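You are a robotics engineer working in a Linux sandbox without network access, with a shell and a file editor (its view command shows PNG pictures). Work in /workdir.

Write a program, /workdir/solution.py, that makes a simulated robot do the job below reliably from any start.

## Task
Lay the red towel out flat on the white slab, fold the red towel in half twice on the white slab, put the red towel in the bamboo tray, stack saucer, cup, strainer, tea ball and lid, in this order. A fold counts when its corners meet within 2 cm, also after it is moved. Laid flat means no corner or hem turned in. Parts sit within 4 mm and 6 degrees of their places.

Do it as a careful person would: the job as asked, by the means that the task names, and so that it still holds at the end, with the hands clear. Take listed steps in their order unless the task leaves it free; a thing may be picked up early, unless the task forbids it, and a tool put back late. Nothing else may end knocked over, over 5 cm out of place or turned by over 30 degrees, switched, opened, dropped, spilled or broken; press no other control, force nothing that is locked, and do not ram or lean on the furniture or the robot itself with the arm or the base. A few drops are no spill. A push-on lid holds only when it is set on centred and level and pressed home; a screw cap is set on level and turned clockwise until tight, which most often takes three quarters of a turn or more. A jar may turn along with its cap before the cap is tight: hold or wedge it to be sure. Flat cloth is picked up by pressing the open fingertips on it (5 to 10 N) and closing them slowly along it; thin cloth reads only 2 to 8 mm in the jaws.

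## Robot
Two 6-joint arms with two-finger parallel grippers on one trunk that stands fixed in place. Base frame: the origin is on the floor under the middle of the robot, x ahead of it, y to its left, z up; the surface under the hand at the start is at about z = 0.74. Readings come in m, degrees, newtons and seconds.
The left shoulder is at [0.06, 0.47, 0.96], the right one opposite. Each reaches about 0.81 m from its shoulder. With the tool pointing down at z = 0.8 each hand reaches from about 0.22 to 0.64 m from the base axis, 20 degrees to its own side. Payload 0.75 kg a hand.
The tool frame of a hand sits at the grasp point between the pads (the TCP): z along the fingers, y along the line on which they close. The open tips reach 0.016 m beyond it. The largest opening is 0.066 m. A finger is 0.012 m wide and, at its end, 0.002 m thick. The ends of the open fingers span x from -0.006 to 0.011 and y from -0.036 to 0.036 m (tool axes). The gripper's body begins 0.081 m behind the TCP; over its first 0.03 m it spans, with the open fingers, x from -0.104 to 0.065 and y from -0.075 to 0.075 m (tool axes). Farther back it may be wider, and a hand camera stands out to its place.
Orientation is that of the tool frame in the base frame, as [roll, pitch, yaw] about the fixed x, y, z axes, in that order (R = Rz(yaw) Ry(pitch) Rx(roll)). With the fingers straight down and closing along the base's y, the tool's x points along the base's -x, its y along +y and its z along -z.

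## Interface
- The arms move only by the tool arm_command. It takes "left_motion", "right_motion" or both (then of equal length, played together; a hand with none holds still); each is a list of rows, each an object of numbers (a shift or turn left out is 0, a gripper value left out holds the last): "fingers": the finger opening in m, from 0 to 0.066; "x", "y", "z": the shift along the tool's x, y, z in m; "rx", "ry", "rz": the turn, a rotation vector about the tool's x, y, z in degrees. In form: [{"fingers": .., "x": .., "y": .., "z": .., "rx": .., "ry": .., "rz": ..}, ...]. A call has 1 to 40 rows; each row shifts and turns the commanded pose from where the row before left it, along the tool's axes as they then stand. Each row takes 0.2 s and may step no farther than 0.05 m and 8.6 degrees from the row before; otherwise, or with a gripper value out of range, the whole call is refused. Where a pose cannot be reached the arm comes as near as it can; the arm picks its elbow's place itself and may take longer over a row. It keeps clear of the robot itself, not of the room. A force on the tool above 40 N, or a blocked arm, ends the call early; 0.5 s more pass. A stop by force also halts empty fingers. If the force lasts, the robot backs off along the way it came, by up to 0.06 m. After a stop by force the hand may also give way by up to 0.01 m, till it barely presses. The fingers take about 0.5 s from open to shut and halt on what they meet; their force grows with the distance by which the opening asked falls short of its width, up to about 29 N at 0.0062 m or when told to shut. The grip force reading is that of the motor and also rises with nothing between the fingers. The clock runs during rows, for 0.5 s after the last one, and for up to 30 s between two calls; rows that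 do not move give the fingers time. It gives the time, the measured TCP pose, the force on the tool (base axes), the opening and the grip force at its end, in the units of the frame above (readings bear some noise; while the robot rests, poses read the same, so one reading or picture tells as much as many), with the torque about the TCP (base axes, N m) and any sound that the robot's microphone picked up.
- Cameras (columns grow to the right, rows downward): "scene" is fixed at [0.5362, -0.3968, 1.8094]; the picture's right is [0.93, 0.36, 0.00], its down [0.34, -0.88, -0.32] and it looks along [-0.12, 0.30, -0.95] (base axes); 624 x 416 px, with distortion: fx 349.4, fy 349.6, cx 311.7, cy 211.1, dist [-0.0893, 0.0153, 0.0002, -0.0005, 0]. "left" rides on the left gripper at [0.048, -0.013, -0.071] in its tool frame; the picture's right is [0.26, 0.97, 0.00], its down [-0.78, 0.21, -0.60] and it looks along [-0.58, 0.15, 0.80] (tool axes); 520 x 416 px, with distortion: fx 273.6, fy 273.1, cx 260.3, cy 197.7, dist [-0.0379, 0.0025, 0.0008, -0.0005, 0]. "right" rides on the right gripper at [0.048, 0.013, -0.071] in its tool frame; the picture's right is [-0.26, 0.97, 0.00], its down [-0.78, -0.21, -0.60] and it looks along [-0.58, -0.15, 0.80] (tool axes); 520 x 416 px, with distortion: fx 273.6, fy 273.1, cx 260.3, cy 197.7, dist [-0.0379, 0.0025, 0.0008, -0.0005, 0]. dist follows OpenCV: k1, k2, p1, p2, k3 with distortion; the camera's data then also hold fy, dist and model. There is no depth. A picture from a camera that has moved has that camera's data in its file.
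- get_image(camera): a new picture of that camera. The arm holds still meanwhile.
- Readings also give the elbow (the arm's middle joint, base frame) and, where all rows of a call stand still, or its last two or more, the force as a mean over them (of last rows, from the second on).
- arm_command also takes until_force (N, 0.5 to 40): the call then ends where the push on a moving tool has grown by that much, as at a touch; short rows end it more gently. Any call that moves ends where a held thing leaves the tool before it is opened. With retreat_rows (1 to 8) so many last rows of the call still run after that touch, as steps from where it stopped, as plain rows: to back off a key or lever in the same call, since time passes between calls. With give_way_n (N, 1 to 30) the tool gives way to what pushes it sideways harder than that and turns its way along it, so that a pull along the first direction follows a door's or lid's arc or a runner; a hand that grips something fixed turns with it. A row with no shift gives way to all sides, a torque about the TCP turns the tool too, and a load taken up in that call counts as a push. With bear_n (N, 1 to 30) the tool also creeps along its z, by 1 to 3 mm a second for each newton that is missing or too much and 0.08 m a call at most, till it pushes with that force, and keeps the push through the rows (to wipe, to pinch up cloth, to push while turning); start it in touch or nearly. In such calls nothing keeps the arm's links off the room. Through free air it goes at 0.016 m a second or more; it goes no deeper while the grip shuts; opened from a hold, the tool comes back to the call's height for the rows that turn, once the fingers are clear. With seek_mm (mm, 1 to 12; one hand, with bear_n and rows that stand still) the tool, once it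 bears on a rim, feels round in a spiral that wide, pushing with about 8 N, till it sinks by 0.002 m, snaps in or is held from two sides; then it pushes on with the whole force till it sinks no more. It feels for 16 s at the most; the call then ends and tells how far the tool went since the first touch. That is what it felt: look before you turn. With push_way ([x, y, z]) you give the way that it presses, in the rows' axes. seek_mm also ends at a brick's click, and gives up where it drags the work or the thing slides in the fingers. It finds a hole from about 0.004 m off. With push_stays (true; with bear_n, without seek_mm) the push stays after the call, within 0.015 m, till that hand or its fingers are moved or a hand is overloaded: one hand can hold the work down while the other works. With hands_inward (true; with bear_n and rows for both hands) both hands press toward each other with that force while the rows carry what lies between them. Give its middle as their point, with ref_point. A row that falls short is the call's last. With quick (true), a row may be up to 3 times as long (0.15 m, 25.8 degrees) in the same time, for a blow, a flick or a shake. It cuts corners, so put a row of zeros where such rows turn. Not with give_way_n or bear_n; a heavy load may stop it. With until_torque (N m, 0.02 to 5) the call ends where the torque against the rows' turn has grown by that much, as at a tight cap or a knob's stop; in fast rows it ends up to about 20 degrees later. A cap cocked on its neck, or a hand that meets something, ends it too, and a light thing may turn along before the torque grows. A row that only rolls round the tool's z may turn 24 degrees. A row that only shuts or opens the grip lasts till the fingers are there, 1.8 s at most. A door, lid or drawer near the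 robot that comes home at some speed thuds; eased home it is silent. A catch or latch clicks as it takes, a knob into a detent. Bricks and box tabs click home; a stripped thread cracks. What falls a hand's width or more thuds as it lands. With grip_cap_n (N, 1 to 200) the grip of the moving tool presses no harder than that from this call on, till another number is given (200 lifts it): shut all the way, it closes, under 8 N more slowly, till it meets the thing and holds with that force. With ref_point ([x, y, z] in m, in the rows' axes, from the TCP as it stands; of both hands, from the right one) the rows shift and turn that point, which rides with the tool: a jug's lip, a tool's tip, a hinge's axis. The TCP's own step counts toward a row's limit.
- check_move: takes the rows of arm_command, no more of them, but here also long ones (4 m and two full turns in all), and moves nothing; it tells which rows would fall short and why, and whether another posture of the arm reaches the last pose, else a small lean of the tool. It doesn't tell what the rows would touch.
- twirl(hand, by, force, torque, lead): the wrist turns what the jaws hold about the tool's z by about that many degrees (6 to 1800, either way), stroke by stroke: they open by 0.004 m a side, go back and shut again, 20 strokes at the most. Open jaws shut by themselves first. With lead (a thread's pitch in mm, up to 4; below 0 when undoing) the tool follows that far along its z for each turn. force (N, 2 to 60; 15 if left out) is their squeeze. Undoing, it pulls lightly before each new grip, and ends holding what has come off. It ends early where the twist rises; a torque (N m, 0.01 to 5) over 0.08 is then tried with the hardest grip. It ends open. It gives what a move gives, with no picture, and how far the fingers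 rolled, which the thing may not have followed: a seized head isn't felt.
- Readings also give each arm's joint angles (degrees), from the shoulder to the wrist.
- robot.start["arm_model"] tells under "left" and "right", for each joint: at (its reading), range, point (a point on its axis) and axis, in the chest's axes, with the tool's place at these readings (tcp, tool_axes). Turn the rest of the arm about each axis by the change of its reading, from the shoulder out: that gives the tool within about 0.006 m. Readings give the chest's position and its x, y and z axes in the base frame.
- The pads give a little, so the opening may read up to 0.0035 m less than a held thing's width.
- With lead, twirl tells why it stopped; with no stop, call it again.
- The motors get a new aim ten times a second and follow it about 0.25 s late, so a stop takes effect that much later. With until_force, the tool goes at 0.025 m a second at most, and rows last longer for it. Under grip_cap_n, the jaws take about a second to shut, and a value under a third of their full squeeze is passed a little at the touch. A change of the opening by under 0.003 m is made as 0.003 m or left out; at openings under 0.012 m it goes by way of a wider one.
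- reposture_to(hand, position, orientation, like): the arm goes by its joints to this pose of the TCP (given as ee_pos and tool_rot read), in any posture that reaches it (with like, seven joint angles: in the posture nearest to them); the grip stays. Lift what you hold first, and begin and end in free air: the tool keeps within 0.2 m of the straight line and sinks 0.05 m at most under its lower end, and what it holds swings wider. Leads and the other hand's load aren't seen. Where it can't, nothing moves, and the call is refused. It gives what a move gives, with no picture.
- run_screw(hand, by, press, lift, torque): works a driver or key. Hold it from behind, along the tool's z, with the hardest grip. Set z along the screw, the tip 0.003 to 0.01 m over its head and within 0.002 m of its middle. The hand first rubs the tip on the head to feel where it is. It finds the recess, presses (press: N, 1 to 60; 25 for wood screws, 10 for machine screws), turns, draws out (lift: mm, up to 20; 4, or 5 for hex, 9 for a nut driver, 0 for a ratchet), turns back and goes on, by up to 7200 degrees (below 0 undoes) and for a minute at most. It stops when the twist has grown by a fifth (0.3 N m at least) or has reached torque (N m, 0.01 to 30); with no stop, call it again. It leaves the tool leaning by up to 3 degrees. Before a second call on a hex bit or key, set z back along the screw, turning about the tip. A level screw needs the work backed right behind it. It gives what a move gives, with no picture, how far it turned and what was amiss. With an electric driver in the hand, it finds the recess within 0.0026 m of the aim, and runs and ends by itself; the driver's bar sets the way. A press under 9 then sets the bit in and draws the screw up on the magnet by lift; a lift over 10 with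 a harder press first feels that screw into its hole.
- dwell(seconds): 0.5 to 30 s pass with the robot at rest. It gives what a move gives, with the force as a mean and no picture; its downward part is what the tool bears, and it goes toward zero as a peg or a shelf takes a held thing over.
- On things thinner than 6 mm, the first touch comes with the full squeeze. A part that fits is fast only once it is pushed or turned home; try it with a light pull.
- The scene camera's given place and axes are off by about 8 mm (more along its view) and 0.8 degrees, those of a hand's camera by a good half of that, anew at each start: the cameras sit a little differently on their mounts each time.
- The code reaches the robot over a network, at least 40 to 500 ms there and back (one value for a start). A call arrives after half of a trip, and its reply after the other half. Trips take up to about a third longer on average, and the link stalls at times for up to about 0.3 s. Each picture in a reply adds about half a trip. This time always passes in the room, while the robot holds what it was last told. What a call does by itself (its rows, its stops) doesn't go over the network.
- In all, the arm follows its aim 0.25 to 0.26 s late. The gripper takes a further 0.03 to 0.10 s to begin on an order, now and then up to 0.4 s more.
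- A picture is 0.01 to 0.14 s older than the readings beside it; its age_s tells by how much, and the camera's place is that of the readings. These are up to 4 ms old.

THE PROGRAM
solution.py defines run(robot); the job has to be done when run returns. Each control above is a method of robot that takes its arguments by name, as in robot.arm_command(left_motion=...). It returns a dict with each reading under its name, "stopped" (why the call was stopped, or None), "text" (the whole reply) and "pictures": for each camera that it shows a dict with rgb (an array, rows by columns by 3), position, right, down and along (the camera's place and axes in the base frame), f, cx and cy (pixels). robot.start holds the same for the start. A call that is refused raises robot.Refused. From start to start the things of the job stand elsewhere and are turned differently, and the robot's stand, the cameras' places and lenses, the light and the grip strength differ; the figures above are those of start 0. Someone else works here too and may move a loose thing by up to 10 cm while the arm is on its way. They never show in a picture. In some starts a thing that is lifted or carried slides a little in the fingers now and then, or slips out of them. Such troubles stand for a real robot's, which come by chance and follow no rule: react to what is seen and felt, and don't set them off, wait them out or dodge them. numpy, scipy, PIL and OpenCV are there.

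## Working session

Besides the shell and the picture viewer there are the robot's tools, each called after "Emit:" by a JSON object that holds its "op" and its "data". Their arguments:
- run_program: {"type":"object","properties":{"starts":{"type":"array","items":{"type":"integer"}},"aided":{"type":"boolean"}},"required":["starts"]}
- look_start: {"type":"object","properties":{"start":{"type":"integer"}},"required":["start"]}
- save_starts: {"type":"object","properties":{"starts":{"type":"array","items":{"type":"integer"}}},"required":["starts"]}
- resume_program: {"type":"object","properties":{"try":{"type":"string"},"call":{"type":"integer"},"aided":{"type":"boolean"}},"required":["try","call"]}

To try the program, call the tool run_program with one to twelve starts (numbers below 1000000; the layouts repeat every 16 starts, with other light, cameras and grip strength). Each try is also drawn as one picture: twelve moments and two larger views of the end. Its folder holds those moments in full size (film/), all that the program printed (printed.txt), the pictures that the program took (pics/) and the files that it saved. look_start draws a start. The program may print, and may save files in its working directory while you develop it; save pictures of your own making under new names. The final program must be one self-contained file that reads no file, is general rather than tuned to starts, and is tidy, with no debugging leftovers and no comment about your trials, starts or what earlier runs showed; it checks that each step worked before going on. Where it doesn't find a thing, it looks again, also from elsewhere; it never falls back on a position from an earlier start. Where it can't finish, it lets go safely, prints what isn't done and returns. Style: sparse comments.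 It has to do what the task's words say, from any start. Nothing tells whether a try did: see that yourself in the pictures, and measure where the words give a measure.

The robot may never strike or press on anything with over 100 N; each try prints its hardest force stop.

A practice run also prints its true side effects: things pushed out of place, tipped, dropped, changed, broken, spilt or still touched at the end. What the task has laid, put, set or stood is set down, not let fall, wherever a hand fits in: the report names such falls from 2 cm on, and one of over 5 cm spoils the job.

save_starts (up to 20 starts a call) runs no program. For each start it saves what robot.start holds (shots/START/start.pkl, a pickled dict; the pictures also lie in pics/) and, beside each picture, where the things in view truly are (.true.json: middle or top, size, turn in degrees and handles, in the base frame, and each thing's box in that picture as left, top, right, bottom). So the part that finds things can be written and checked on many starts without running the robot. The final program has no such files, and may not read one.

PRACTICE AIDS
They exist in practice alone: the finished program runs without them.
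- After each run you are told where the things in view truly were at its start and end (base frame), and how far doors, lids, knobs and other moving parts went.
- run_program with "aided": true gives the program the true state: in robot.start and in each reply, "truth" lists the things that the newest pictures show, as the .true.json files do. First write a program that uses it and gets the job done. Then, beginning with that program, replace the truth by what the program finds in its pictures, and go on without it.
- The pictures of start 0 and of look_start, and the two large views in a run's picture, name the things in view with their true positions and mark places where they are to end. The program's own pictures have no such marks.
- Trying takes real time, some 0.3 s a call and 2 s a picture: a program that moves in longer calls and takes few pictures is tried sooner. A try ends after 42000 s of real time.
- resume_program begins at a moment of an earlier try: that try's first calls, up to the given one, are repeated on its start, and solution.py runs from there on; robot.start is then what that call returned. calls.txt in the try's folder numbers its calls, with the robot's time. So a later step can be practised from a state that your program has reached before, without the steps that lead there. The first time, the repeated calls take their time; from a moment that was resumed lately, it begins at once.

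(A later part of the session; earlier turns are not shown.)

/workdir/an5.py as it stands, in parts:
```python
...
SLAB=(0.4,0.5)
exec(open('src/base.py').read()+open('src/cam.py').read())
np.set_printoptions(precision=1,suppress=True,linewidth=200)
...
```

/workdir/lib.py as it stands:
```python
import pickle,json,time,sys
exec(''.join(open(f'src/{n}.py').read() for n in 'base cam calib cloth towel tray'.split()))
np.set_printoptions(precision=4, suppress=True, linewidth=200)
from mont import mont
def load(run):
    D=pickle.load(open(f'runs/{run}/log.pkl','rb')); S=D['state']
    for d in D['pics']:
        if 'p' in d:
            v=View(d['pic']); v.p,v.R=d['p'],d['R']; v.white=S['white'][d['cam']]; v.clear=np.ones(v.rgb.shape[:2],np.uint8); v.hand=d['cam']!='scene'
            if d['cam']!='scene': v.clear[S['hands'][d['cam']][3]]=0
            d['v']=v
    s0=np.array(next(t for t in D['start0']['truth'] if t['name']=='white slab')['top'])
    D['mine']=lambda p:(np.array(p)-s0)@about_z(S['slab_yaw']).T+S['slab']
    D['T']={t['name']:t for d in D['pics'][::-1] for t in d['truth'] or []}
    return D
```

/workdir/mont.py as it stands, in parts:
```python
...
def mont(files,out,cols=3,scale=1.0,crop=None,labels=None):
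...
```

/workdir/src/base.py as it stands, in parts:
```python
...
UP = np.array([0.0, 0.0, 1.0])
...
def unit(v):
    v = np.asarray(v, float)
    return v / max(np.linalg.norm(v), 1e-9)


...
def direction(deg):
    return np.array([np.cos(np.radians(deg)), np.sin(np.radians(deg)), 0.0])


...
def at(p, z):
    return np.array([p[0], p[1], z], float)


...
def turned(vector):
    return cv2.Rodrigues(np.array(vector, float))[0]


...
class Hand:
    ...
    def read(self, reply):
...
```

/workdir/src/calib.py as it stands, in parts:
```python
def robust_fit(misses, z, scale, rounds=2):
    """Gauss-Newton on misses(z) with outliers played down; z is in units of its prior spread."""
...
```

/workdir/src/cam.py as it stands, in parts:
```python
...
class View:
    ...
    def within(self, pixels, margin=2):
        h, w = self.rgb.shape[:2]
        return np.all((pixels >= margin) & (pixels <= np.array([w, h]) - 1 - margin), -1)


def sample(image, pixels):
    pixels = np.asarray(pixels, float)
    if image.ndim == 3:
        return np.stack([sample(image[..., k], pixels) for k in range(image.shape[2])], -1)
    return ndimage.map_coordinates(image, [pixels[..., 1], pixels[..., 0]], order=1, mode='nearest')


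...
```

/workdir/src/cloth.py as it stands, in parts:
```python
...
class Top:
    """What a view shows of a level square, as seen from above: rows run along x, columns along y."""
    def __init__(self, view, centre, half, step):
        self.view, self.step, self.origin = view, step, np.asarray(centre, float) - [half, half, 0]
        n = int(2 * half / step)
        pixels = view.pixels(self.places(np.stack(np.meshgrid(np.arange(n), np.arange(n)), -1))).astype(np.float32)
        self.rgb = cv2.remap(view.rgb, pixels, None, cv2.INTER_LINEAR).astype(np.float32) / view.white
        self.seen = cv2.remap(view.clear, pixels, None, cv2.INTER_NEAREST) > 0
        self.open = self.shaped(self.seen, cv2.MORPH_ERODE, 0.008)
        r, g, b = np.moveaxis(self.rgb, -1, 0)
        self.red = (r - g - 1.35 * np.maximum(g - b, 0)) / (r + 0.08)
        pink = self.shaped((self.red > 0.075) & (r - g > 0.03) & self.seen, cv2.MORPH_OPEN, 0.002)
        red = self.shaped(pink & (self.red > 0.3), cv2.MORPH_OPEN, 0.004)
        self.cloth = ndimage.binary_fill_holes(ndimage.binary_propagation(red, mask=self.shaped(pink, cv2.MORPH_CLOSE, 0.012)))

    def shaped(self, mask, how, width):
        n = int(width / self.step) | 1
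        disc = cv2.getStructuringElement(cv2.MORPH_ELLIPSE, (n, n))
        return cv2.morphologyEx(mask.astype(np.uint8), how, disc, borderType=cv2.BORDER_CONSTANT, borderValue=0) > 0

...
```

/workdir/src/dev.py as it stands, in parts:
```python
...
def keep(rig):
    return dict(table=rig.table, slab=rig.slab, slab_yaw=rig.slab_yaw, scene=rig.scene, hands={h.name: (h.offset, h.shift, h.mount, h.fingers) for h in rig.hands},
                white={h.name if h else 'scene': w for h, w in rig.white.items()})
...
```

View /workdir/v/a.png

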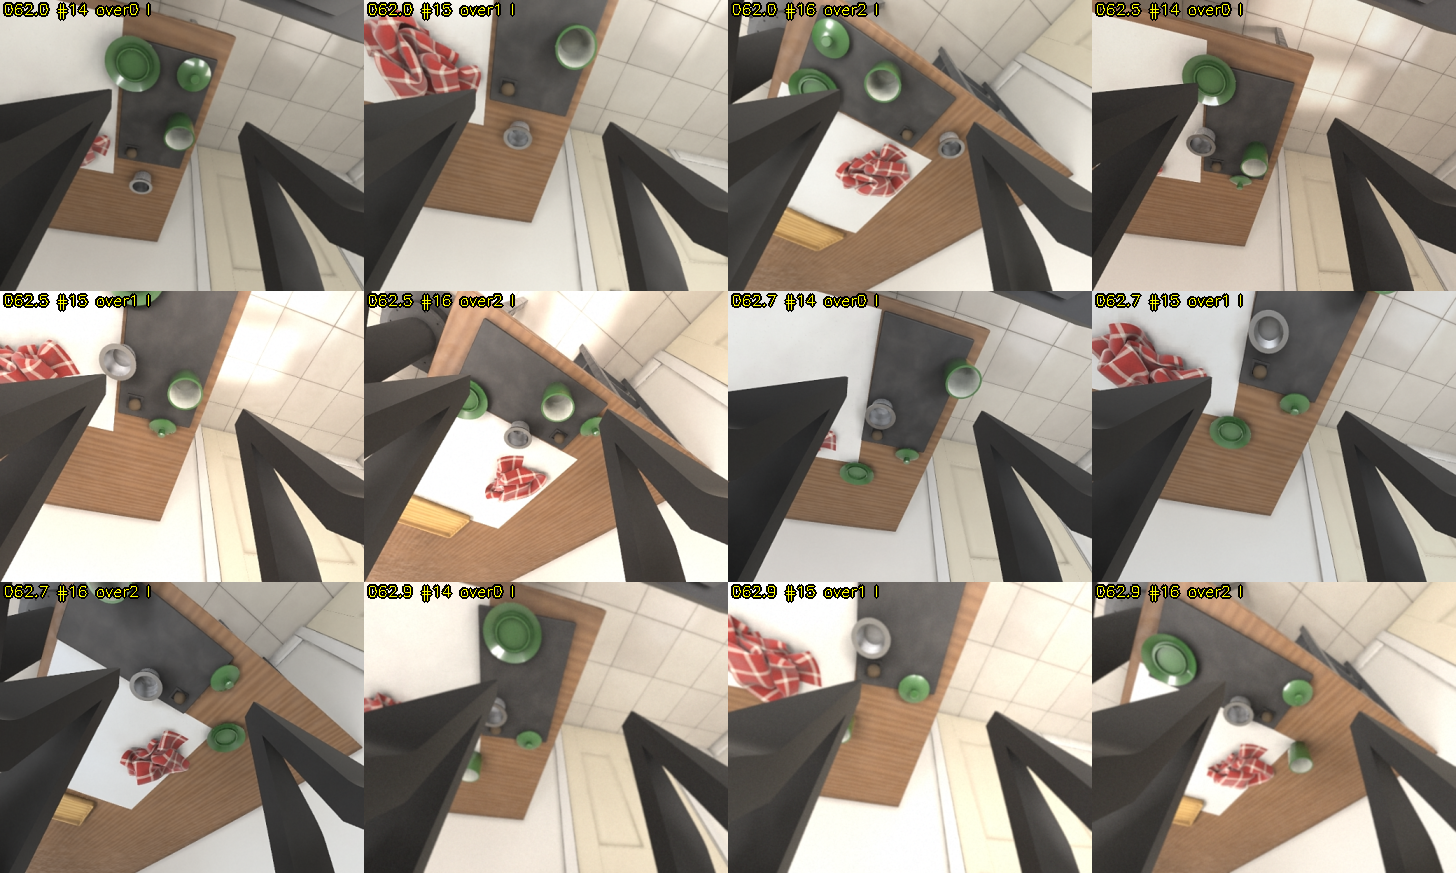

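View /workdir/v/m.png

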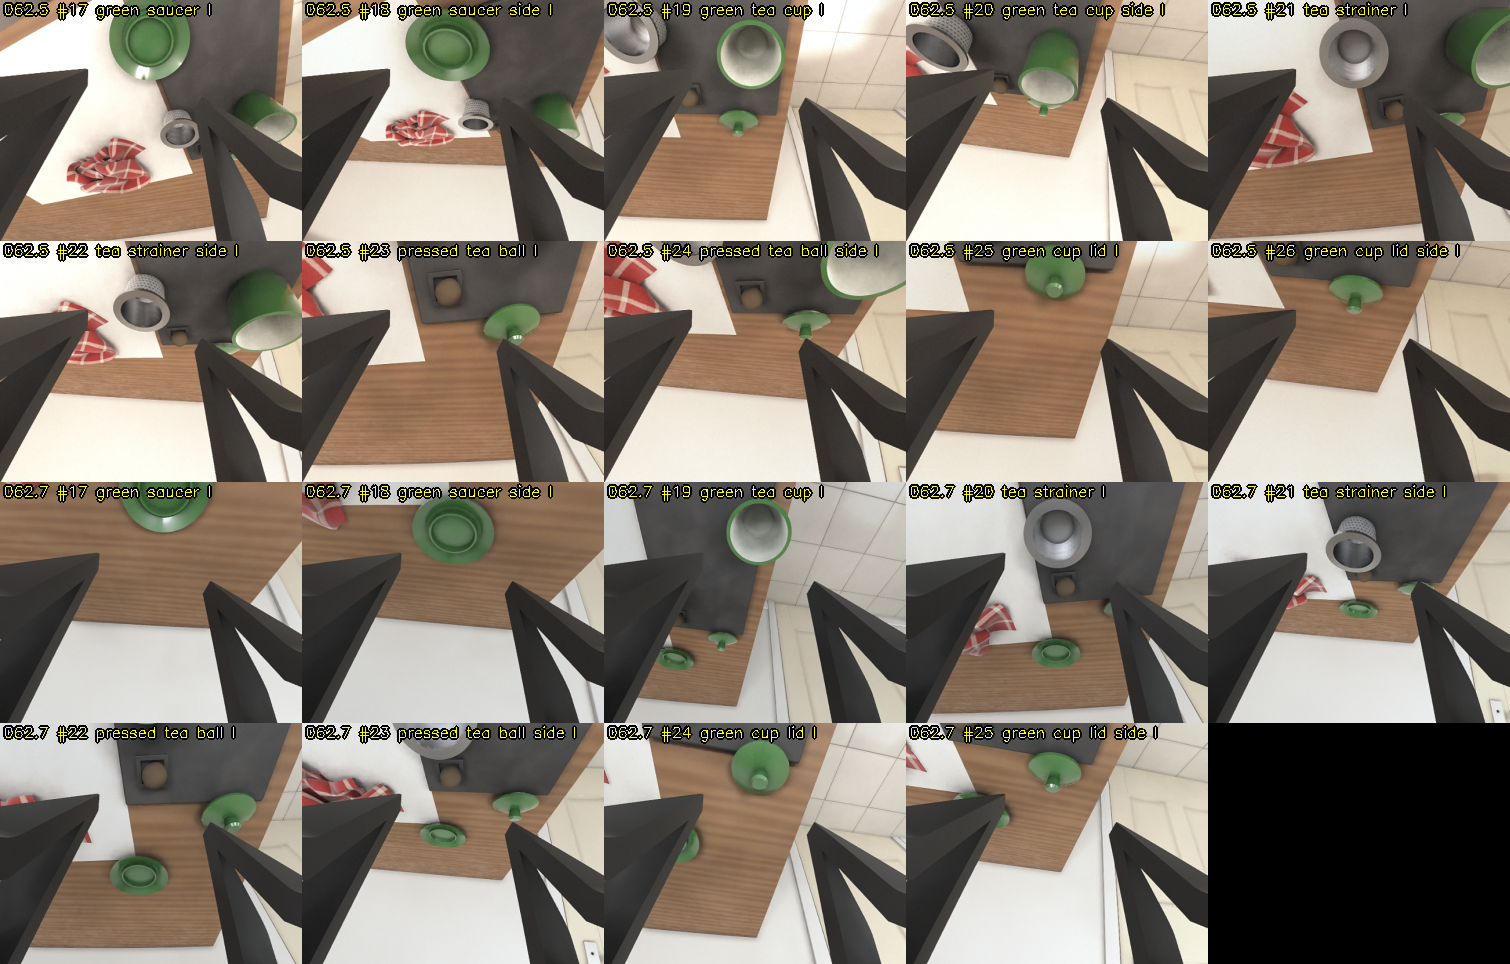

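```bash
cd /workdir && python3 - <<'E'
import json,glob,numpy as np
N=['green saucer','green tea cup','tea strainer','pressed tea ball','green cup lid','tea board']
for s in range(16):
    T={}
    for f in glob.glob(f'shots/{s}/pics/*.true.json'):
        j=json.load(open(f)); j=j if isinstance(j,list) else j['things']
        T.update({t['name']:t for t in j})
    o='%2d '%s
    for n in N:
        t=T.get(n)
        if not t: o+=' %-30s'%'-'; continue
        c=t['centre']; r=np.hypot(c[0]-.06,c[1]-.47)
        o+=' %s %.3f %.3f %3.0f r%.2f %-3s|'%(n.split()[-1][:3],c[0],c[1],(t['foot_top_z'][0]-.74)*1000,r,'t%d'%t['tilt'] if t['tilt'] and 'ball' not in n else '')
    print(o)
E
cat src/towel.py
```

```text
 0  sau 0.318 0.258  10 r0.33    | cup 0.421 0.372  10 r0.37    | str 0.634 0.316   0 r0.59    | bal 0.535 0.277   5 r0.51    | lid 0.309 0.372  10 r0.27    | boa 0.423 0.325   0 r0.39    |
 1  sau 0.306 0.364  10 r0.27    | cup 0.402 0.370  10 r0.36    | str 0.427 0.254  10 r0.43    | bal 0.512 0.271   5 r0.49    | lid 0.548 0.386  10 r0.50    | boa 0.402 0.323   0 r0.37    |
 2  sau 0.314 0.348  10 r0.28    | cup 0.676 0.348   0 r0.63    | str 0.435 0.305  10 r0.41    | bal 0.535 0.327   5 r0.50    | lid 0.483 0.446  10 r0.42    | boa 0.423 0.375   0 r0.38    |
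 3  sau 0.344 0.300  10 r0.33    | cup 0.472 0.354  10 r0.43    | str 0.499 0.272  10 r0.48    | bal 0.590 0.265   5 r0.57    | lid 0.710 0.282   0 r0.68    | boa 0.476 0.307   0 r0.45    |
 4  sau 0.302 0.361  10 r0.27    | cup 0.408 0.405  10 r0.35    | str 0.439 0.311  10 r0.41    | bal 0.526 0.315   5 r0.49    | lid 0.678 0.369   0 r0.63    | boa 0.412 0.358   0 r0.37    |
 5  sau 0.365 0.244  10 r0.38    | cup 0.520 0.365  10 r0.47    | str 0.504 0.241  10 r0.50    | bal 0.596 0.276   5 r0.57    | lid 0.645 0.346  -7 r0.60 t23| boa 0.484 0.323   0 r0.45    |
 6  sau 0.325 0.243  10 r0.35    | cup 0.451 0.369  10 r0.40    | str 0.469 0.250  10 r0.46    | bal 0.565 0.274   5 r0.54    | lid 0.586 0.392  10 r0.53    | boa 0.453 0.322   0 r0.42    |
 7  sau 0.681 0.282   0 r0.65    | cup 0.311 0.442  10 r0.25    | str 0.433 0.316  10 r0.40    | bal 0.510 0.318   5 r0.47    | lid 0.565 0.407  -4 r0.51 t18| boa 0.399 0.367   0 r0.35    |
 8  sau 0.426 0.220  10 r0.44    | cup 0.510 0.302  10 r0.48    | str 0.544 0.209  10 r0.55    | bal 0.631 0.216   5 r0.62    | lid 0.612 0.305  10 r0.58    | boa 0.515 0.255   0 r0.50    |
 9  sau 0.303 0.278  10 r0.31    | cup 0.668 0.216   0 r0.66    | str 0.464 0.261  10 r0.45    | bal 0.530 0.270   5 r0.51    | lid 0.551 0.357  10 r0.50    | -                             
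10  sau 0.315 0.262  10 r0.33    | cup 0.400 0.342  10 r0.36    | str 0.490 0.325  10 r0.45    | bal 0.520 0.254   7 r0.51    | lid 0.747 0.298   0 r0.71    | boa 0.405 0.295   0 r0.39    |
11  sau 0.381 0.341  10 r0.35    | cup 0.542 0.432  10 r0.48    | str 0.497 0.316  10 r0.46    | bal 0.584 0.312   5 r0.55    | lid 0.676 0.446   0 r0.62    | boa 0.474 0.365   0 r0.43    |
12  sau 0.302 0.358  10 r0.27    | cup 0.543 0.446  10 r0.48    | str 0.410 0.458  10 r0.35    | bal 0.546 0.358   5 r0.50    | lid 0.697 0.316   0 r0.66    | boa 0.427 0.386   0 r0.38    |
13  sau 0.343 0.299  10 r0.33    | cup 0.471 0.422  10 r0.41    | str 0.498 0.327  10 r0.46    | bal 0.585 0.327   5 r0.54    | lid 0.692 0.300   0 r0.65    | -                             
14  sau 0.310 0.285  10 r0.31    | cup 0.424 0.307  10 r0.40    | str 0.705 0.229   0 r0.69    | bal 0.515 0.273   5 r0.50    | lid 0.534 0.367  10 r0.49    | boa 0.401 0.316   0 r0.37    |
15  sau 0.391 0.292  10 r0.38    | cup 0.355 0.416  10 r0.30    | str 0.501 0.321  10 r0.47    | bal 0.588 0.318   5 r0.55    | lid 0.616 0.409  10 r0.56    | boa 0.478 0.370   0 r0.43    |


# ---------------------------------------------------------------- handling the towel

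LONG, SHORT = 0.39, 0.27
BITE = 0.022        # how far inside a corner the fingers close


def holds(h):
    return 0.0003 < h.gap < 0.016


def other(rig, h):
    return rig.right if h is rig.left else rig.left


def carry(h, p, tilt=0.0, yaw=None):
    p = np.array(p, float)
    return p, h.lean(p, yaw, tilt)


def overview(rig):
    top = Top(rig.look(), rig.slab + 0.001 * UP, 0.46, 0.002)
    if not top.cloth.any():
        raise Trouble('the towel was not found')
    return top


def end_of(top, way):
    """The cloth's farthest point that way, and the way into the cloth from there."""
    cloth = top.places(np.argwhere(top.cloth)[:, ::-1])
    if not len(cloth):
        return None
    point = cloth[np.argmax(cloth @ way)]
    return point, unit(cloth[np.linalg.norm(cloth - point, axis=1) < 0.045].mean(0) - point)


def straddling(rig, h, p, inward):
    """A pose with the fingertips level, on both sides of the line from p inward as nearly as the arm can."""
    p = at(p, rig.table)
    off = wrap(heading(inward) - h.bearing(p), 180)
    for share in np.linspace(1, 0, 10):
        yaw = h.bearing(p) + share * off
        tilt = h.tilt_for(p, yaw)
        if tilt is not None and (abs(tilt) <= 20 or share == 0):
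            return p, tool(yaw, tilt)
    raise Trouble(f'the {h.name} hand does not reach the towel')


def hover(rig, spots, height=0.12):
    """Close views of these spots."""
    rig.go({h: (*carry(h, at(p, rig.table + height)), OPEN) for h, p in spots.items()})
    return {h: Top(rig.look(h, 'hover'), at(p, rig.table + 0.001), 0.13, 0.0008) for h, p in spots.items()}


def pinch(rig, poses, width=OPEN, force=1.0):
    """Gathers the cloth with the fingertips on the table, eases off to shut them, and lifts a little."""
    rig.go({h: [(p + 0.05 * UP, R, width), (p + 0.012 * UP, R)] for h, (p, R) in poses.items()})
    rig.settle(poses, 0.002)
    rig.go({h: (p - 0.002 * UP, R) for h, (p, R) in poses.items()}, step=0.005, free=False)
    down = {h: h.aim for h in poses}
    e1 = {h: h.tip - poses[h][0] for h in poses}
    for _ in range(3):
        rows = int(max(h.gap for h in poses) / 0.009) + 1
        if rig.send({h: [(h.pushing(-force * UP), w) for w in [None, *np.linspace(h.gap, 0.014, rows + 1)[1:]]] for h in poses}, free=False):
            break
    for _ in range(3):
        if rig.send({h: [(down[h], 0)] * 2 for h in poses}, free=False):
            break
    for h in poses:
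        rig.look(h, 'shut')
        print('  pinch', h.name, 'down', (e1[h] * 1000).round(1), 'shut', ((h.tip - poses[h][0]) * 1000).round(1), 'gap', h.gap, rig.last[h.name + '_grip_force'], 't', rig.last['clock'])
    return all(holds(h) for h in poses)


def let_go(rig, hands):
    """Opens, and leaves upward and back."""
    rig.go({h: [(None, None, 0.015), (None, None, 0.03), (h.tip + 0.05 * UP,), (*carry(h, at(h.tip, max(h.tip[2], rig.table) + 0.1)), OPEN)] for h in hands}, step=0.02)


def take_end(rig, h, guess, way):
    """Grips the cloth at its farthest point that way."""
    for bite in (BITE, BITE + 0.01, BITE + 0.02):
        for _ in range(3):
            end = end_of(hover(rig, {h: guess})[h], way)
            if end is None:
                return False
            guess, moved = end[0], dist(end[0], guess)
            if moved < 0.03:
                break
        if pinch(rig, {h: straddling(rig, h, end[0] + bite * end[1], end[1])}):
            return True
    return False


def trail(rig, h, length):
    """Lets the towel hang out from the hand, and lays its tail toward the other arm. Gives the way of the tail."""
    near = np.array([rig.slab[0] - 0.13, h.side * max(h.side * rig.slab[1] - 0.13, -0.12), 0])
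    far = np.array([rig.slab[0] + 0.08, rig.slab[1] + h.side * 0.14, 0])
    way, z = unit(near - far), rig.table
    rig.go({h: [carry(h, at(h.tip, z + 0.15), 15), carry(h, at((h.tip + near) / 2, z + 0.42), 35), carry(h, at(near, z + 0.47), 45)]}, rest=3)
    corners_now(rig, 'high')
    if holds(h):
        rig.go({h: [carry(h, at(near, z + length), 40), carry(h, at(near - 0.1 * way, z + length - 0.06), 35),
                    carry(h, at(far, z + 0.1), 20)]}, step=0.025)
    return way


def abreast(rig, x, y, height, width, tilt=0.0, yaw=50.0):
    return {h: carry(h, [x, y + h.side * width / 2, rig.table + height], tilt, -yaw * h.side) for h in rig.hands}


def stretch(rig, x, y, height, least, most):
    """Moves the hands apart till the cloth between them is taut, and gives that width."""
    left, right = rig.hands
    rig.go(abreast(rig, x, y, height, least, 35), step=0.025)
    for width in np.arange(least + 0.02, most + 0.04, 0.02):
        if not (holds(left) and holds(right)):
            break
        rig.go(abreast(rig, x, y, height, width, 35), step=0.006, free=False)
        apart = dist(left.tip, right.tip)
        print('   w %.3f apart %.4f' % (width, apart), left.gap, right.gap)
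        if width - apart > 0.014:
            return apart


def together(*poses):
    return {h: [p[h] for p in poses] for h in poses[0]}


def spread(rig, least, most, drop, x_end):
    """Stretches the towel between the hands, and lays it down while drawing it toward the robot."""
    y, x = rig.slab[1] / 2, rig.slab[0] + 0.08
    rig.go({h: carry(h, at(h.tip, rig.table + 0.14), 10) for h in rig.hands})
    width = stretch(rig, x, y, drop + 0.06, least, most)
    corners_now(rig, 'taut')
    if width is None:
        return False
    width -= 0.01
    rig.go(together(abreast(rig, x + 0.04, y, drop + 0.02, width, 35), abreast(rig, x - 0.04, y, drop - 0.05, width, 30),
                    abreast(rig, x_end + 0.06, y, 0.05, width, 10), abreast(rig, x_end, y, 0.015, width)), step=0.02)
    corners_now(rig, 'laid')
    return all(holds(h) for h in rig.hands)


def true_corner(rig, h, guess, within=0.06):
    for _ in range(2):
        found = [c for c in find_corners(hover(rig, {h: guess})[h]) if dist(c.point, guess) < within]
        print('   corners', [((c.point * 1000).round()[:2].tolist(), c.flaws.round(1).tolist()) for c in found[:2]])
        if not found:
            return None
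        if dist(found[0].point, guess) < 0.02:
            break
        guess = found[0].point
    return found[0] if found[0].flaw < 1.2 else None


def open_up(rig, top):
    """From any heap to a towel that lies nearly flat."""
    way = np.array([-1.0, 0, 0])
    point = end_of(top, way)[0]
    h = min(rig.hands, key=lambda h: dist(h.shoulder, point))
    if not take_end(rig, h, point, way):
        return
    length = 0.3
    for _ in range(4):
        way = trail(rig, h, length)
        if not holds(h):
            return
        corners_now(rig, 'tail')
        point = end_of(overview(rig), way)[0]
        length = np.linalg.norm(h.tip - point) + 0.02
        print('  tail', point, 'length %.3f' % length)
        if length < 0.36:
            rig.go({h: carry(h, at(h.tip, rig.table + 0.03))})
            let_go(rig, [h])
            park(rig, [h])
        h = other(rig, h)
        if not take_end(rig, h, point, way):
            return
        if holds(other(rig, h)):
            break
        length = 0.41
    else:
        return
    if not spread(rig, length - 0.05, np.hypot(LONG, SHORT), 0.21, rig.slab[0] - 0.18):
        return
    h = rig.right
    let_go(rig, [h])
    point = end_of(overview(rig), unit([1.0, 0.6 * h.side, 0]))[0]
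    corner = true_corner(rig, h, point)
    if corner and pinch(rig, {h: straddling(rig, h, corner.point + BITE * corner.inward, corner.inward)}):
        spread(rig, LONG - 0.08, LONG, SHORT, rig.slab[0] - 0.18)
```

```bash
cd /workdir && python3 - <<'E'
import re
s=open('src/cloth.py').read()
old=s[s.index("        self.open = self.shaped"):s.index("    def shaped(")]
new='''
    @cached_property
    def open(self):
        return self.shaped(self.seen, cv2.MORPH_ERODE, 0.008)

    @cached_property
    def red(self):
        r, g, b = np.moveaxis(self.rgb, -1, 0)
        return (r - g - 1.35 * np.maximum(g - b, 0)) / (r + 0.08)

    @cached_property
    def cloth(self):
        pink = self.shaped((self.red > 0.075) & (self.rgb[..., 0] - self.rgb[..., 1] > 0.03) & self.seen, cv2.MORPH_OPEN, 0.002)
        red = self.shaped(pink & (self.red > 0.3), cv2.MORPH_OPEN, 0.004)
        return ndimage.binary_fill_holes(ndimage.binary_propagation(red, mask=self.shaped(pink, cv2.MORPH_CLOSE, 0.012)))

'''
s=s.replace(old,new); open('src/cloth.py','w').write(s)
s=open('src/base.py').read()
s="from functools import cached_property\n\n"+s; open('src/base.py','w').write(s)
E
cat > src/parts.py <<'E'


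# ---------------------------------------------------------------- seeing the tea things

BOARD_TOP = 0.01


class Part:
    """A round thing. Its rings are (radius, height over the foot, side on which green lies: 1 inside, -1 outside, 0 any)."""

    def __init__(self, name, radius, height, rings, width=None, grip=None, seat=0.0, foot=None):
        self.name, self.radius, self.height, self.rings = name, radius, height, np.array(rings)
        self.width, self.grip = width, grip         # how wide it is where it is gripped, and the fingertips' height there
        self.seat = seat                            # its foot's height over the saucer's in the stack
        self.foot = foot or radius


SAUCER = Part('saucer', 0.051, 0.0145, [(0.0505, 0.0145, 1), (0.0272, 0.012, 0)])
CUP = Part('cup', 0.031, 0.066, [(0.0272, 0.066, -1), (0.031, 0.066, 0)], 0.062, 0.05, 0.006)
STRAINER = Part('strainer', 0.0314, 0.043, [(0.0314, 0.043, 0), (0.023, 0.0425, 0)], 0.0628, 0.036, 0.032, 0.022)
BALL = Part('tea ball', 0.013, 0.026, [(0.013, 0.013, 0)], 0.026, 0.01, 0.034)
LID = Part('lid', 0.032, 0.033, [(0.032, 0.009, 1), (0.0088, 0.031, 0)], 0.0176, 0.019, 0.07)
PARTS = (SAUCER, CUP, STRAINER, BALL, LID)


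def greenness(rgb):
    r, g, b = np.moveaxis(rgb, -1, 0)
    return (g - np.maximum(r, b)) / (g + 0.1)


def likeness(top, part):
    """How much the surroundings of each point look like this part from above, and how much of them is seen."""
    def mean(image, inner, outer):
        r = np.hypot(*np.mgrid[-32:33, -32:33]) * top.step
        kernel = ((r >= inner) & (r <= outer)).astype(np.float32)
        total, area = (cv2.filter2D((m * top.seen).astype(np.float32), -1, kernel / kernel.sum(), borderType=cv2.BORDER_CONSTANT) for m in (image, 1))
        return total / np.maximum(area, 0.2)

    rgb = cv2.GaussianBlur(top.rgb, (0, 0), 0.6)
    green, light = np.clip(greenness(rgb) / 0.1, 0, 1), rgb.max(2)
    grey = np.clip((0.25 - np.ptp(rgb, axis=2) / (light + 0.05)) / 0.1, 0, 1)
    slopes = [cv2.Sobel(np.log(rgb + 0.1), -1, *k) for k in ((1, 0), (0, 1))]
    edge = np.clip(np.sqrt(np.sum(np.square(slopes), (0, 3))) / 1.2, 0, 1)
    r = part.radius
    if part is CUP:
        score = mean(green, 0.027, 0.031) * mean((1 - green) * np.clip(light / 0.4, 0, 1), 0, 0.024)
    elif part is STRAINER:
        score = mean(grey, 0, r - 0.002) * mean(edge, r - 0.002, r + 0.002) * (1 - 0.8 * mean(edge, r + 0.007, r + 0.012)) * mean(edge, 0.012, 0.025) ** 0.5
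    elif part is BALL:
        brown = np.clip(((rgb[..., 0] - rgb[..., 2]) / (light + 0.05) - 0.12) / 0.12, 0, 1) * (1 - green)
        score = mean(brown, 0, r - 0.002) - mean(brown, r + 0.003, r + 0.012)
    else:
        score = mean(green, 0, r - 0.002) - mean(green, r + 0.003, r + 0.01)
    return score, mean(1, 0, r) * cv2.blur(top.seen.astype(np.float32), (int(2 * r / top.step),) * 2) ** 2


def spot(views, part, centre, feet, taken=(), half=0.3):
    """The likeliest place of this part's foot, clear of the taken (place, radius), and its score."""
    best = (None, 0.0)
    for z in feet:
        tops = [Top(v, at(centre, z + part.rings[0, 1]), half, 0.002) for v in views]
        scores, weights = np.array([likeness(top, part) for top in tops]).swapaxes(0, 1)
        score = (scores * weights).sum(0) / (weights.sum(0) + 0.1)
        places = tops[0].places(np.stack(np.meshgrid(*[np.arange(len(score))] * 2), -1))
        for p, r in taken:
            score[np.linalg.norm(places[..., :2] - p[:2], axis=2) < 0.8 * (r + part.radius)] = 0
        if score.max() > best[1]:
            best = (at(places.reshape(-1, 3)[score.argmax()], z), float(score.max()))
    return best


def upright(axis):
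    """The least turn that takes z to axis."""
    normal = np.cross(UP, axis)
    return turned(unit(normal) * np.arctan2(np.linalg.norm(normal), axis[2]))


def ring_pixels(view, part, foot, axis, wider=0.0):
    """Where the rings show, for one foot or many."""
    round_ = np.array([direction(a) for a in range(0, 360, 6)])
    if part is BALL:
        axis, foot = unit(view.p - np.reshape(foot, (-1, 3)).mean(0) - part.radius * UP), foot + part.radius * UP
        points = (part.radius + wider) * round_
    else:
        points = np.concatenate([(r + wider) * round_ + z * UP for r, z, _ in part.rings])
    return view.pixels(np.asarray(foot)[..., None, :] + points @ upright(axis).T)


def fit_rings(views, part, foot, axis=UP, reach=0.012, rise=0.003, lean=1.0):
    """Foot and axis for which the rings lie on edges, and the share of each ring that does.

    reach, rise and lean (degrees) tell how far off the first guess may be."""
    kinds = np.repeat(part.rings[:, 2], 60)

    def pose(z):
        return foot + z[:3] * [reach, reach, rise], turned(upright(axis) @ [*z[3:] * np.radians(lean), 0]) @ axis

    def strength(image, pixels, normals):
        step = sample(image, pixels - normals) - sample(image, pixels + normals)
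        return np.where(kinds, np.maximum(2 * kinds * step[..., 3], 0), np.linalg.norm(step[..., :3], axis=-1))

    def normals_at(view, z):
        pixels = ring_pixels(view, part, *pose(z))
        along = (np.roll(pixels.reshape(-1, 60, 2), 1, 1) - np.roll(pixels.reshape(-1, 60, 2), -1, 1)).reshape(-1, 2)
        normals = along[:, ::-1] * [1, -1] / (np.linalg.norm(along, axis=1)[:, None] + 1e-9)
        return pixels, normals * np.sign(np.sum(normals * (ring_pixels(view, part, *pose(z), 0.001) - pixels), 1))[:, None]

    def shown(view, pixels):
        return view.within(pixels, 3) & (sample(view.clear, pixels) > 0)

    images = []
    for view in views:
        rgb = cv2.GaussianBlur(view.rgb.astype(np.float32), (0, 0), 1.2) / view.white
        images.append(np.dstack([np.log(rgb + 0.1), greenness(rgb)]))
    steps = np.linspace(-1, 1, 2 * int(reach / 0.0012) + 3)
    grid = np.array([(x, y, 0) for x in steps for y in steps])
    votes = np.zeros(len(grid))
    for view, image in zip(views, images):
        pixels = ring_pixels(view, part, foot + grid * reach, axis)
        votes += (np.sqrt(np.minimum(strength(image, pixels, 2 * normals_at(view, np.zeros(5))[1]), 0.8)) * shown(view, pixels)).sum(1)
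    z = np.r_[grid[votes.argmax()], 0, 0]
    for gate in (8, 5, 3, 2):
        found = []
        for view, image in zip(views, images):
            pixels, normals = normals_at(view, z)
            offsets = np.arange(-gate, gate + 0.1, 0.5)
            profile = strength(image, pixels + offsets[:, None, None] * normals, normals)
            k = np.clip(np.argmax(profile * (1 - 0.4 * (offsets[:, None] / gate) ** 2), 0), 1, len(offsets) - 2)
            before, peak, after = (profile[k + d, np.arange(len(k))] for d in (-1, 0, 1))
            shift = np.clip(0.5 * (before - after) / np.minimum(before - 2 * peak + after, -1e-6), -2, 2)
            edges = pixels + (offsets[k] + 0.5 * shift)[:, None] * normals
            seen = shown(view, pixels + gate * normals) & shown(view, pixels - gate * normals)
            found.append((view, edges, normals, seen, seen & (peak > 0.05) & (np.abs(shift) < 2)))

        def misses(z):
            return np.concatenate([np.sum((ring_pixels(view, part, *pose(z)) - edges) * normals, 1)[keep] for view, edges, normals, _, keep in found])

        if not any(keep.any() for *_, keep in found):
            return foot, axis, 0.0
        z = robust_fit(misses, z, max(gate / 3, 1.0), 3)
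    on = [keep & (np.abs(np.sum((ring_pixels(view, part, *pose(z)) - edges) * normals, 1)) < 1.3) for view, edges, normals, _, keep in found]
    seen = np.sum([f[3] for f in found], 0).reshape(-1, 60).sum(1)
    return *pose(z), np.sum(on, 0).reshape(-1, 60).sum(1) / np.maximum(seen, 15)
E
sed -i "s/base cam calib cloth towel tray'/base cam calib cloth towel tray parts'/" lib.py
cat > t3.py <<'E'
exec(open('lib.py').read())
NAMES=dict(zip(PARTS,['green saucer','green tea cup','tea strainer','pressed tea ball','green cup lid']))
for run in sys.argv[1:]:
    D=load(run); z=D['state']['table']; V=[d['v'] for d in D['pics'] if d['tag'].startswith('over')]
    taken=[]; t0=time.time(); print(run)
    for part in (SAUCER,CUP,LID,STRAINER,BALL):
        t=D['T'][NAMES[part]]; c=D['mine'](t['centre']); true=c-part.height/2*UP
        p,s=spot(V,part,(0.5,0.32),(z,z+BOARD_TOP),taken); taken.append((p,part.radius))
        s2=spot(V,part,(0.5,0.32),(z,z+BOARD_TOP),taken)[1]
        o='  %-9s %.2f/%.2f err %-18s'%(part.name,s,s2,((p-true)*1000).round())
        C=[d['v'] for d in D['pics'] if d['tag'].startswith(NAMES[part])]
        for vs in (V,C[:1],C):
            f,a,sup=fit_rings(vs,part,p,lean=15 if part is LID else 1,rise=0.005)
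            o+=' | %-19s t%2.0f %-11s'%(((f+a*part.height/2-c)*1000).round(1),np.degrees(np.arccos(a[2])),np.round(sup,2))
        print(o)
    print('  time',time.time()-t0)
E
python3 t3.py 062_start{0,3,5,7,9,12}
```

```text
062_start0
  saucer    0.89/0.44 err [-1.  1.  0.]      | [ 0.4  0.1 -2.9]    t 2 [0.83 0.7 ] | [ 0.3 -0.1 -1. ]    t 2 [0.91 1.  ] | [ 0.4 -0.1 -1.1]    t 2 [0.89 0.85]
  cup       0.74/0.31 err [ 0. -1.  0.]      | [-0.5 -0.6 -1. ]    t 1 [0.97 0.62] | [-0.  -0.2  1.3]    t 1 [0.97 0.98] | [ 0.5 -0.1  0.4]    t 0 [0.91 0.83]
  lid       0.88/0.05 err [ 2. -1.  0.]      | [-0.3  0.5  2.7]    t 3 [0.56 0.84] | [-0.2 -0.1  3.9]    t 2 [0.93 0.57] | [-0.2 -0.1  3.9]    t 2 [0.93 0.57]<string>:897: RuntimeWarning: invalid value encountered in sqrt
Traceback (most recent call last):
  File "/workdir/t3.py", line 9, in <module>
    s2=spot(V,part,(0.5,0.32),(z,z+BOARD_TOP),taken)[1]
       ~~~~^^^^^^^^^^^^^^^^^^^^^^^^^^^^^^^^^^^^^^^^^
  File "<string>", line 915, in spot
TypeError: 'NoneType' object is not subscriptable
```

```bash
cd /workdir && sed -i 's|return total / np.maximum(area, 0.2)|return np.maximum(total, 0) / np.maximum(area, 0.2)|' src/parts.py && python3 t3.py 062_start{0,3,5,7,9,12}
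```

```text
062_start0
  saucer    0.89/0.44 err [-1.  1.  0.]      | [ 0.4  0.1 -2.9]    t 2 [0.83 0.7 ] | [ 0.3 -0.1 -1. ]    t 2 [0.91 1.  ] | [ 0.4 -0.1 -1.1]    t 2 [0.89 0.85]
  cup       0.74/0.31 err [ 0. -1.  0.]      | [-0.5 -0.6 -1. ]    t 1 [0.97 0.62] | [-0.  -0.2  1.3]    t 1 [0.97 0.98] | [ 0.5 -0.1  0.4]    t 0 [0.91 0.83]
  lid       0.88/0.05 err [ 2. -1.  0.]      | [-0.3  0.5  2.7]    t 3 [0.56 0.84] | [-0.2 -0.1  3.9]    t 2 [0.93 0.57] | [-0.2 -0.1  3.9]    t 2 [0.93 0.57]
  strainer  0.53/0.22 err [-1.  0.  0.]      | [-0.5 -0.5  0.9]    t 1 [0.85 0.95] | [ 0.1 -0.7  1.5]    t 0 [0.97 0.73] | [ 0.7 -0.5  0. ]    t 1 [0.97 0.8 ]
  tea ball  0.80/0.50 err [ 0. -0.  1.]      | [-0.6  0.8  2.7]    t 0 [0.62]      | [ 1.1  0.  -1.7]    t 0 [0.9]       | [ 1.3 -0.1 -2.1]    t 0 [0.85]     
  time 5.369427919387817
062_start3
  saucer    0.65/0.42 err [2. 3. 0.]         | [ 0.9  0.4 -1.1]    t 1 [0.75 0.45] | [-0.  -0.3  0.7]    t 1 [0.76 1.  ] | [-0.  -0.3  0.7]    t 1 [0.88 0.95]
  cup       0.74/0.22 err [-0. -1.  0.]      | [-1.7 -0.5  0.3]    t 1 [1.   0.59] | [-1.3 -0.2  1.1]    t 0 [0.97 1.  ] | [-1.2 -0.1  0.9]    t 0 [0.96 0.9 ]
  lid       0.95/0.07 err [0. 0. 0.]         | [-2.5  0.8  2.7]    t 3 [0.98 0.71] | [-3.5  1.8  5.6]    t 3 [1.   0.88] | [-1.5  1.1  1.7]    t 3 [0.87 0.61]
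  strainer  0.47/0.26 err [-1. -0.  0.]      | [-1.   0.2  2.5]    t 1 [0.87 0.89] | [-1.   0.2  1.8]    t 1 [1.   0.77] | [-0.8  0.2  1.8]    t 0 [0.96 0.88]
  tea ball  0.79/0.51 err [ 0. -1.  1.]      | [-1.8 -0.6  5.8]    t 0 [0.64]      | [-0.2  0.1 -2. ]    t 0 [0.95]      | [-0.6  0.1  0.3]    t 0 [0.87]     
  time 5.3251049518585205
062_start5
  saucer    0.84/0.40 err [-1.  3.  0.]      | [ 0.3  2.2 -2.3]    t 1 [0.89 0.61] | [ 0.7  0.2 -1.8]    t 1 [0.94 0.98] | [ 0.7  0.2 -2.7]    t 2 [0.91 0.84]
  cup       0.74/0.30 err [-2.  0.  0.]      | [-1.9  0.1 -1.6]    t 2 [1.   0.71] | [-0.9  0.   1. ]    t 0 [0.98 1.  ] | [ 0.  -0.1 -0.4]    t 1 [0.93 0.88]
  lid       0.73/0.10 err [ 1. -1. -7.]      | [-3.4  0.1  0.6]    t18 [0.91 0.5 ] | [-2.8 -0.  -6.4]    t 8 [0.37 0.42] | [ -1.3  -0.3 -10.7] t 6 [0.27 0.47]
  strainer  0.58/0.23 err [-2.  0.  0.]      | [-1.8  1.3  0.9]    t 1 [0.93 0.81] | [-0.7  0.2  1.1]    t 0 [1.   0.62] | [-0.3 -0.  -0.1]    t 1 [0.98 0.77]
  tea ball  0.80/0.56 err [-2.  1.  1.]      | [-2.   0.2  4.3]    t 0 [0.58]      | [ 0.5 -0.4 -2.1]    t 0 [0.95]      | [ 0.5 -0.3 -1.8]    t 0 [0.85]     
  time 5.190980911254883
062_start7
  saucer    0.96/0.34 err [-3.  1.  0.]      | [-0.5 -0.3 -2.2]    t 2 [0.97 0.92] | [-0.1 -1.2 -1.1]    t 1 [1. 1.]     | [ 0.2 -1.1 -2.3]    t 1 [0.98 1.  ]
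  cup       0.68/0.22 err [-0. -1.  0.]      | [-0.2 -0.8  0.2]    t 1 [1.   0.87] | [-0.6 -1.1  0.9]    t 1 [0.98 0.98] | [-0.6 -1.1  0.9]    t 1 [0.98 0.98]
  lid       0.86/0.14 err [-2. -0. -6.]      | [-1.2 -1.2 -0.3]    t15 [0.97 0.84] | [-1.1 -1.5 -9.2]    t 4 [0.42 0.55] | [-1.1 -1.8 -8.7]    t 3 [0.31 0.46]
  strainer  0.52/0.23 err [-0. -1.  0.]      | [-0.3 -0.9  0.2]    t 0 [0.94 0.81] | [-0.6 -0.9  1.2]    t 0 [1.   0.82] | [-0.4 -1.   0.8]    t 0 [0.97 0.91]
  tea ball  0.79/0.71 err [ 1. -1.  1.]      | [-0.1 -1.6 -4.6]    t 0 [0.69]      | [-0.3 -1.3 -3.4]    t 0 [0.93]      | [-0.9 -1.4 -0.7]    t 0 [0.83]     
  time 5.22816276550293
062_start9
  saucer    0.89/0.46 err [2. 2. 0.]         | [ 0.9  0.2 -4.2]    t 2 [0.67 0.76] | [ 0.4 -1.3  0.8]    t 1 [0.82 0.97] | [ 0.4 -1.3  0.8]    t 1 [0.82 0.97]
  cup       0.32/0.22 err [-6.  4.  0.]      | [ 1.6 -1.9 -5.9]    t 2 [0.43 0.81] | [ 0.9 -1.2 -2.1]    t 0 [0.77 0.98] | [ 0.9 -0.8 -3.8]    t 1 [0.5  0.58]
  lid       0.93/0.24 err [-5.  0.  0.]      | [-3.1  0.7  0.9]    t 3 [0.72 0.63] | [-1.5 -0.7  1.8]    t 1 [0.92 0.58] | [-1.2 -0.9 -0.2]    t 3 [0.71 0.65]
  strainer  0.48/0.23 err [-1.  1.  0.]      | [ 0.5  1.  -1.1]    t 1 [0.92 0.67] | [-0.1 -1.   0.2]    t 1 [0.98 0.48] | [-0.3 -1.1  0.2]    t 1 [0.99 0.66]
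  tea ball  0.63/0.58 err [1. 1. 1.]         | [-4.4  1.2 10.9]    t 0 [0.48]      | [ 0.2 -0.4 -4.9]    t 0 [0.73]      | [-0.3 -0.6 -2. ]    t 0 [0.59]     
  time 5.181379556655884
062_start12
  saucer    0.88/0.42 err [3. 1. 0.]         | [ 1.8  0.7 -2.6]    t 1 [0.75 0.75] | [ 0.8  0.6 -1. ]    t 1 [0.76 0.98] | [ 0.8  0.6 -1. ]    t 1 [0.76 0.98]
  cup       0.62/0.24 err [-2. -0.  0.]      | [-2.2  0.8 -2.6]    t 3 [0.76 0.71] | [-0.8  1.3 -0.5]    t 1 [1.   0.97] | [-0.5  1.6 -1.8]    t 1 [0.97 0.84]
  lid       0.94/0.09 err [-3.  1.  0.]      | [-1.4  1.3  0.1]    t 3 [0.97 0.61] | [-1.2  1.9  0.2]    t 2 [1.   0.62] | [-1.1  2.  -0.1]    t 2 [0.99 0.62]
  strainer  0.54/0.23 err [-1.  1.  0.]      | [ 0.2  0.8 -0.4]    t 0 [0.99 0.89] | [-0.5  1.3  0.5]    t 0 [1.   0.72] | [-0.1  1.3 -0.2]    t 0 [1.   0.82]
  tea ball  0.78/0.56 err [ 5. -0. -9.]      | [ 0.5  1.4 -0.9]    t 0 [0.64]      | [ 1.   1.7 -6.4]    t 0 [0.88]      | [ 0.3  1.5 -2.9]    t 0 [0.8]      
  time 5.2094292640686035
```

```bash
cd /workdir && python3 - <<'E'
exec(open('lib.py').read())
ims=[];lab=[]
for k in (0,5,7,9,12):
    D=load(f'062_start{k}')
    for d in D['pics']:
        for n in ('green cup lid','pressed tea ball'):
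            if d['tag'].startswith(n):
                v=d['v']; c=D['mine'](D['T'][n]['centre']); px=v.pixels(c)
                M=np.array([[2.2,0,150-2.2*px[0]],[0,2.2,150-2.2*px[1]]])
                ims.append(cv2.warpAffine(v.rgb[...,::-1],M,(300,300),flags=cv2.INTER_CUBIC)); lab.append(f"{k} {d['tag'][-8:]}")
mont(ims,'v/m.png',5,1,labels=lab)
E
```

```text
(no output)
```

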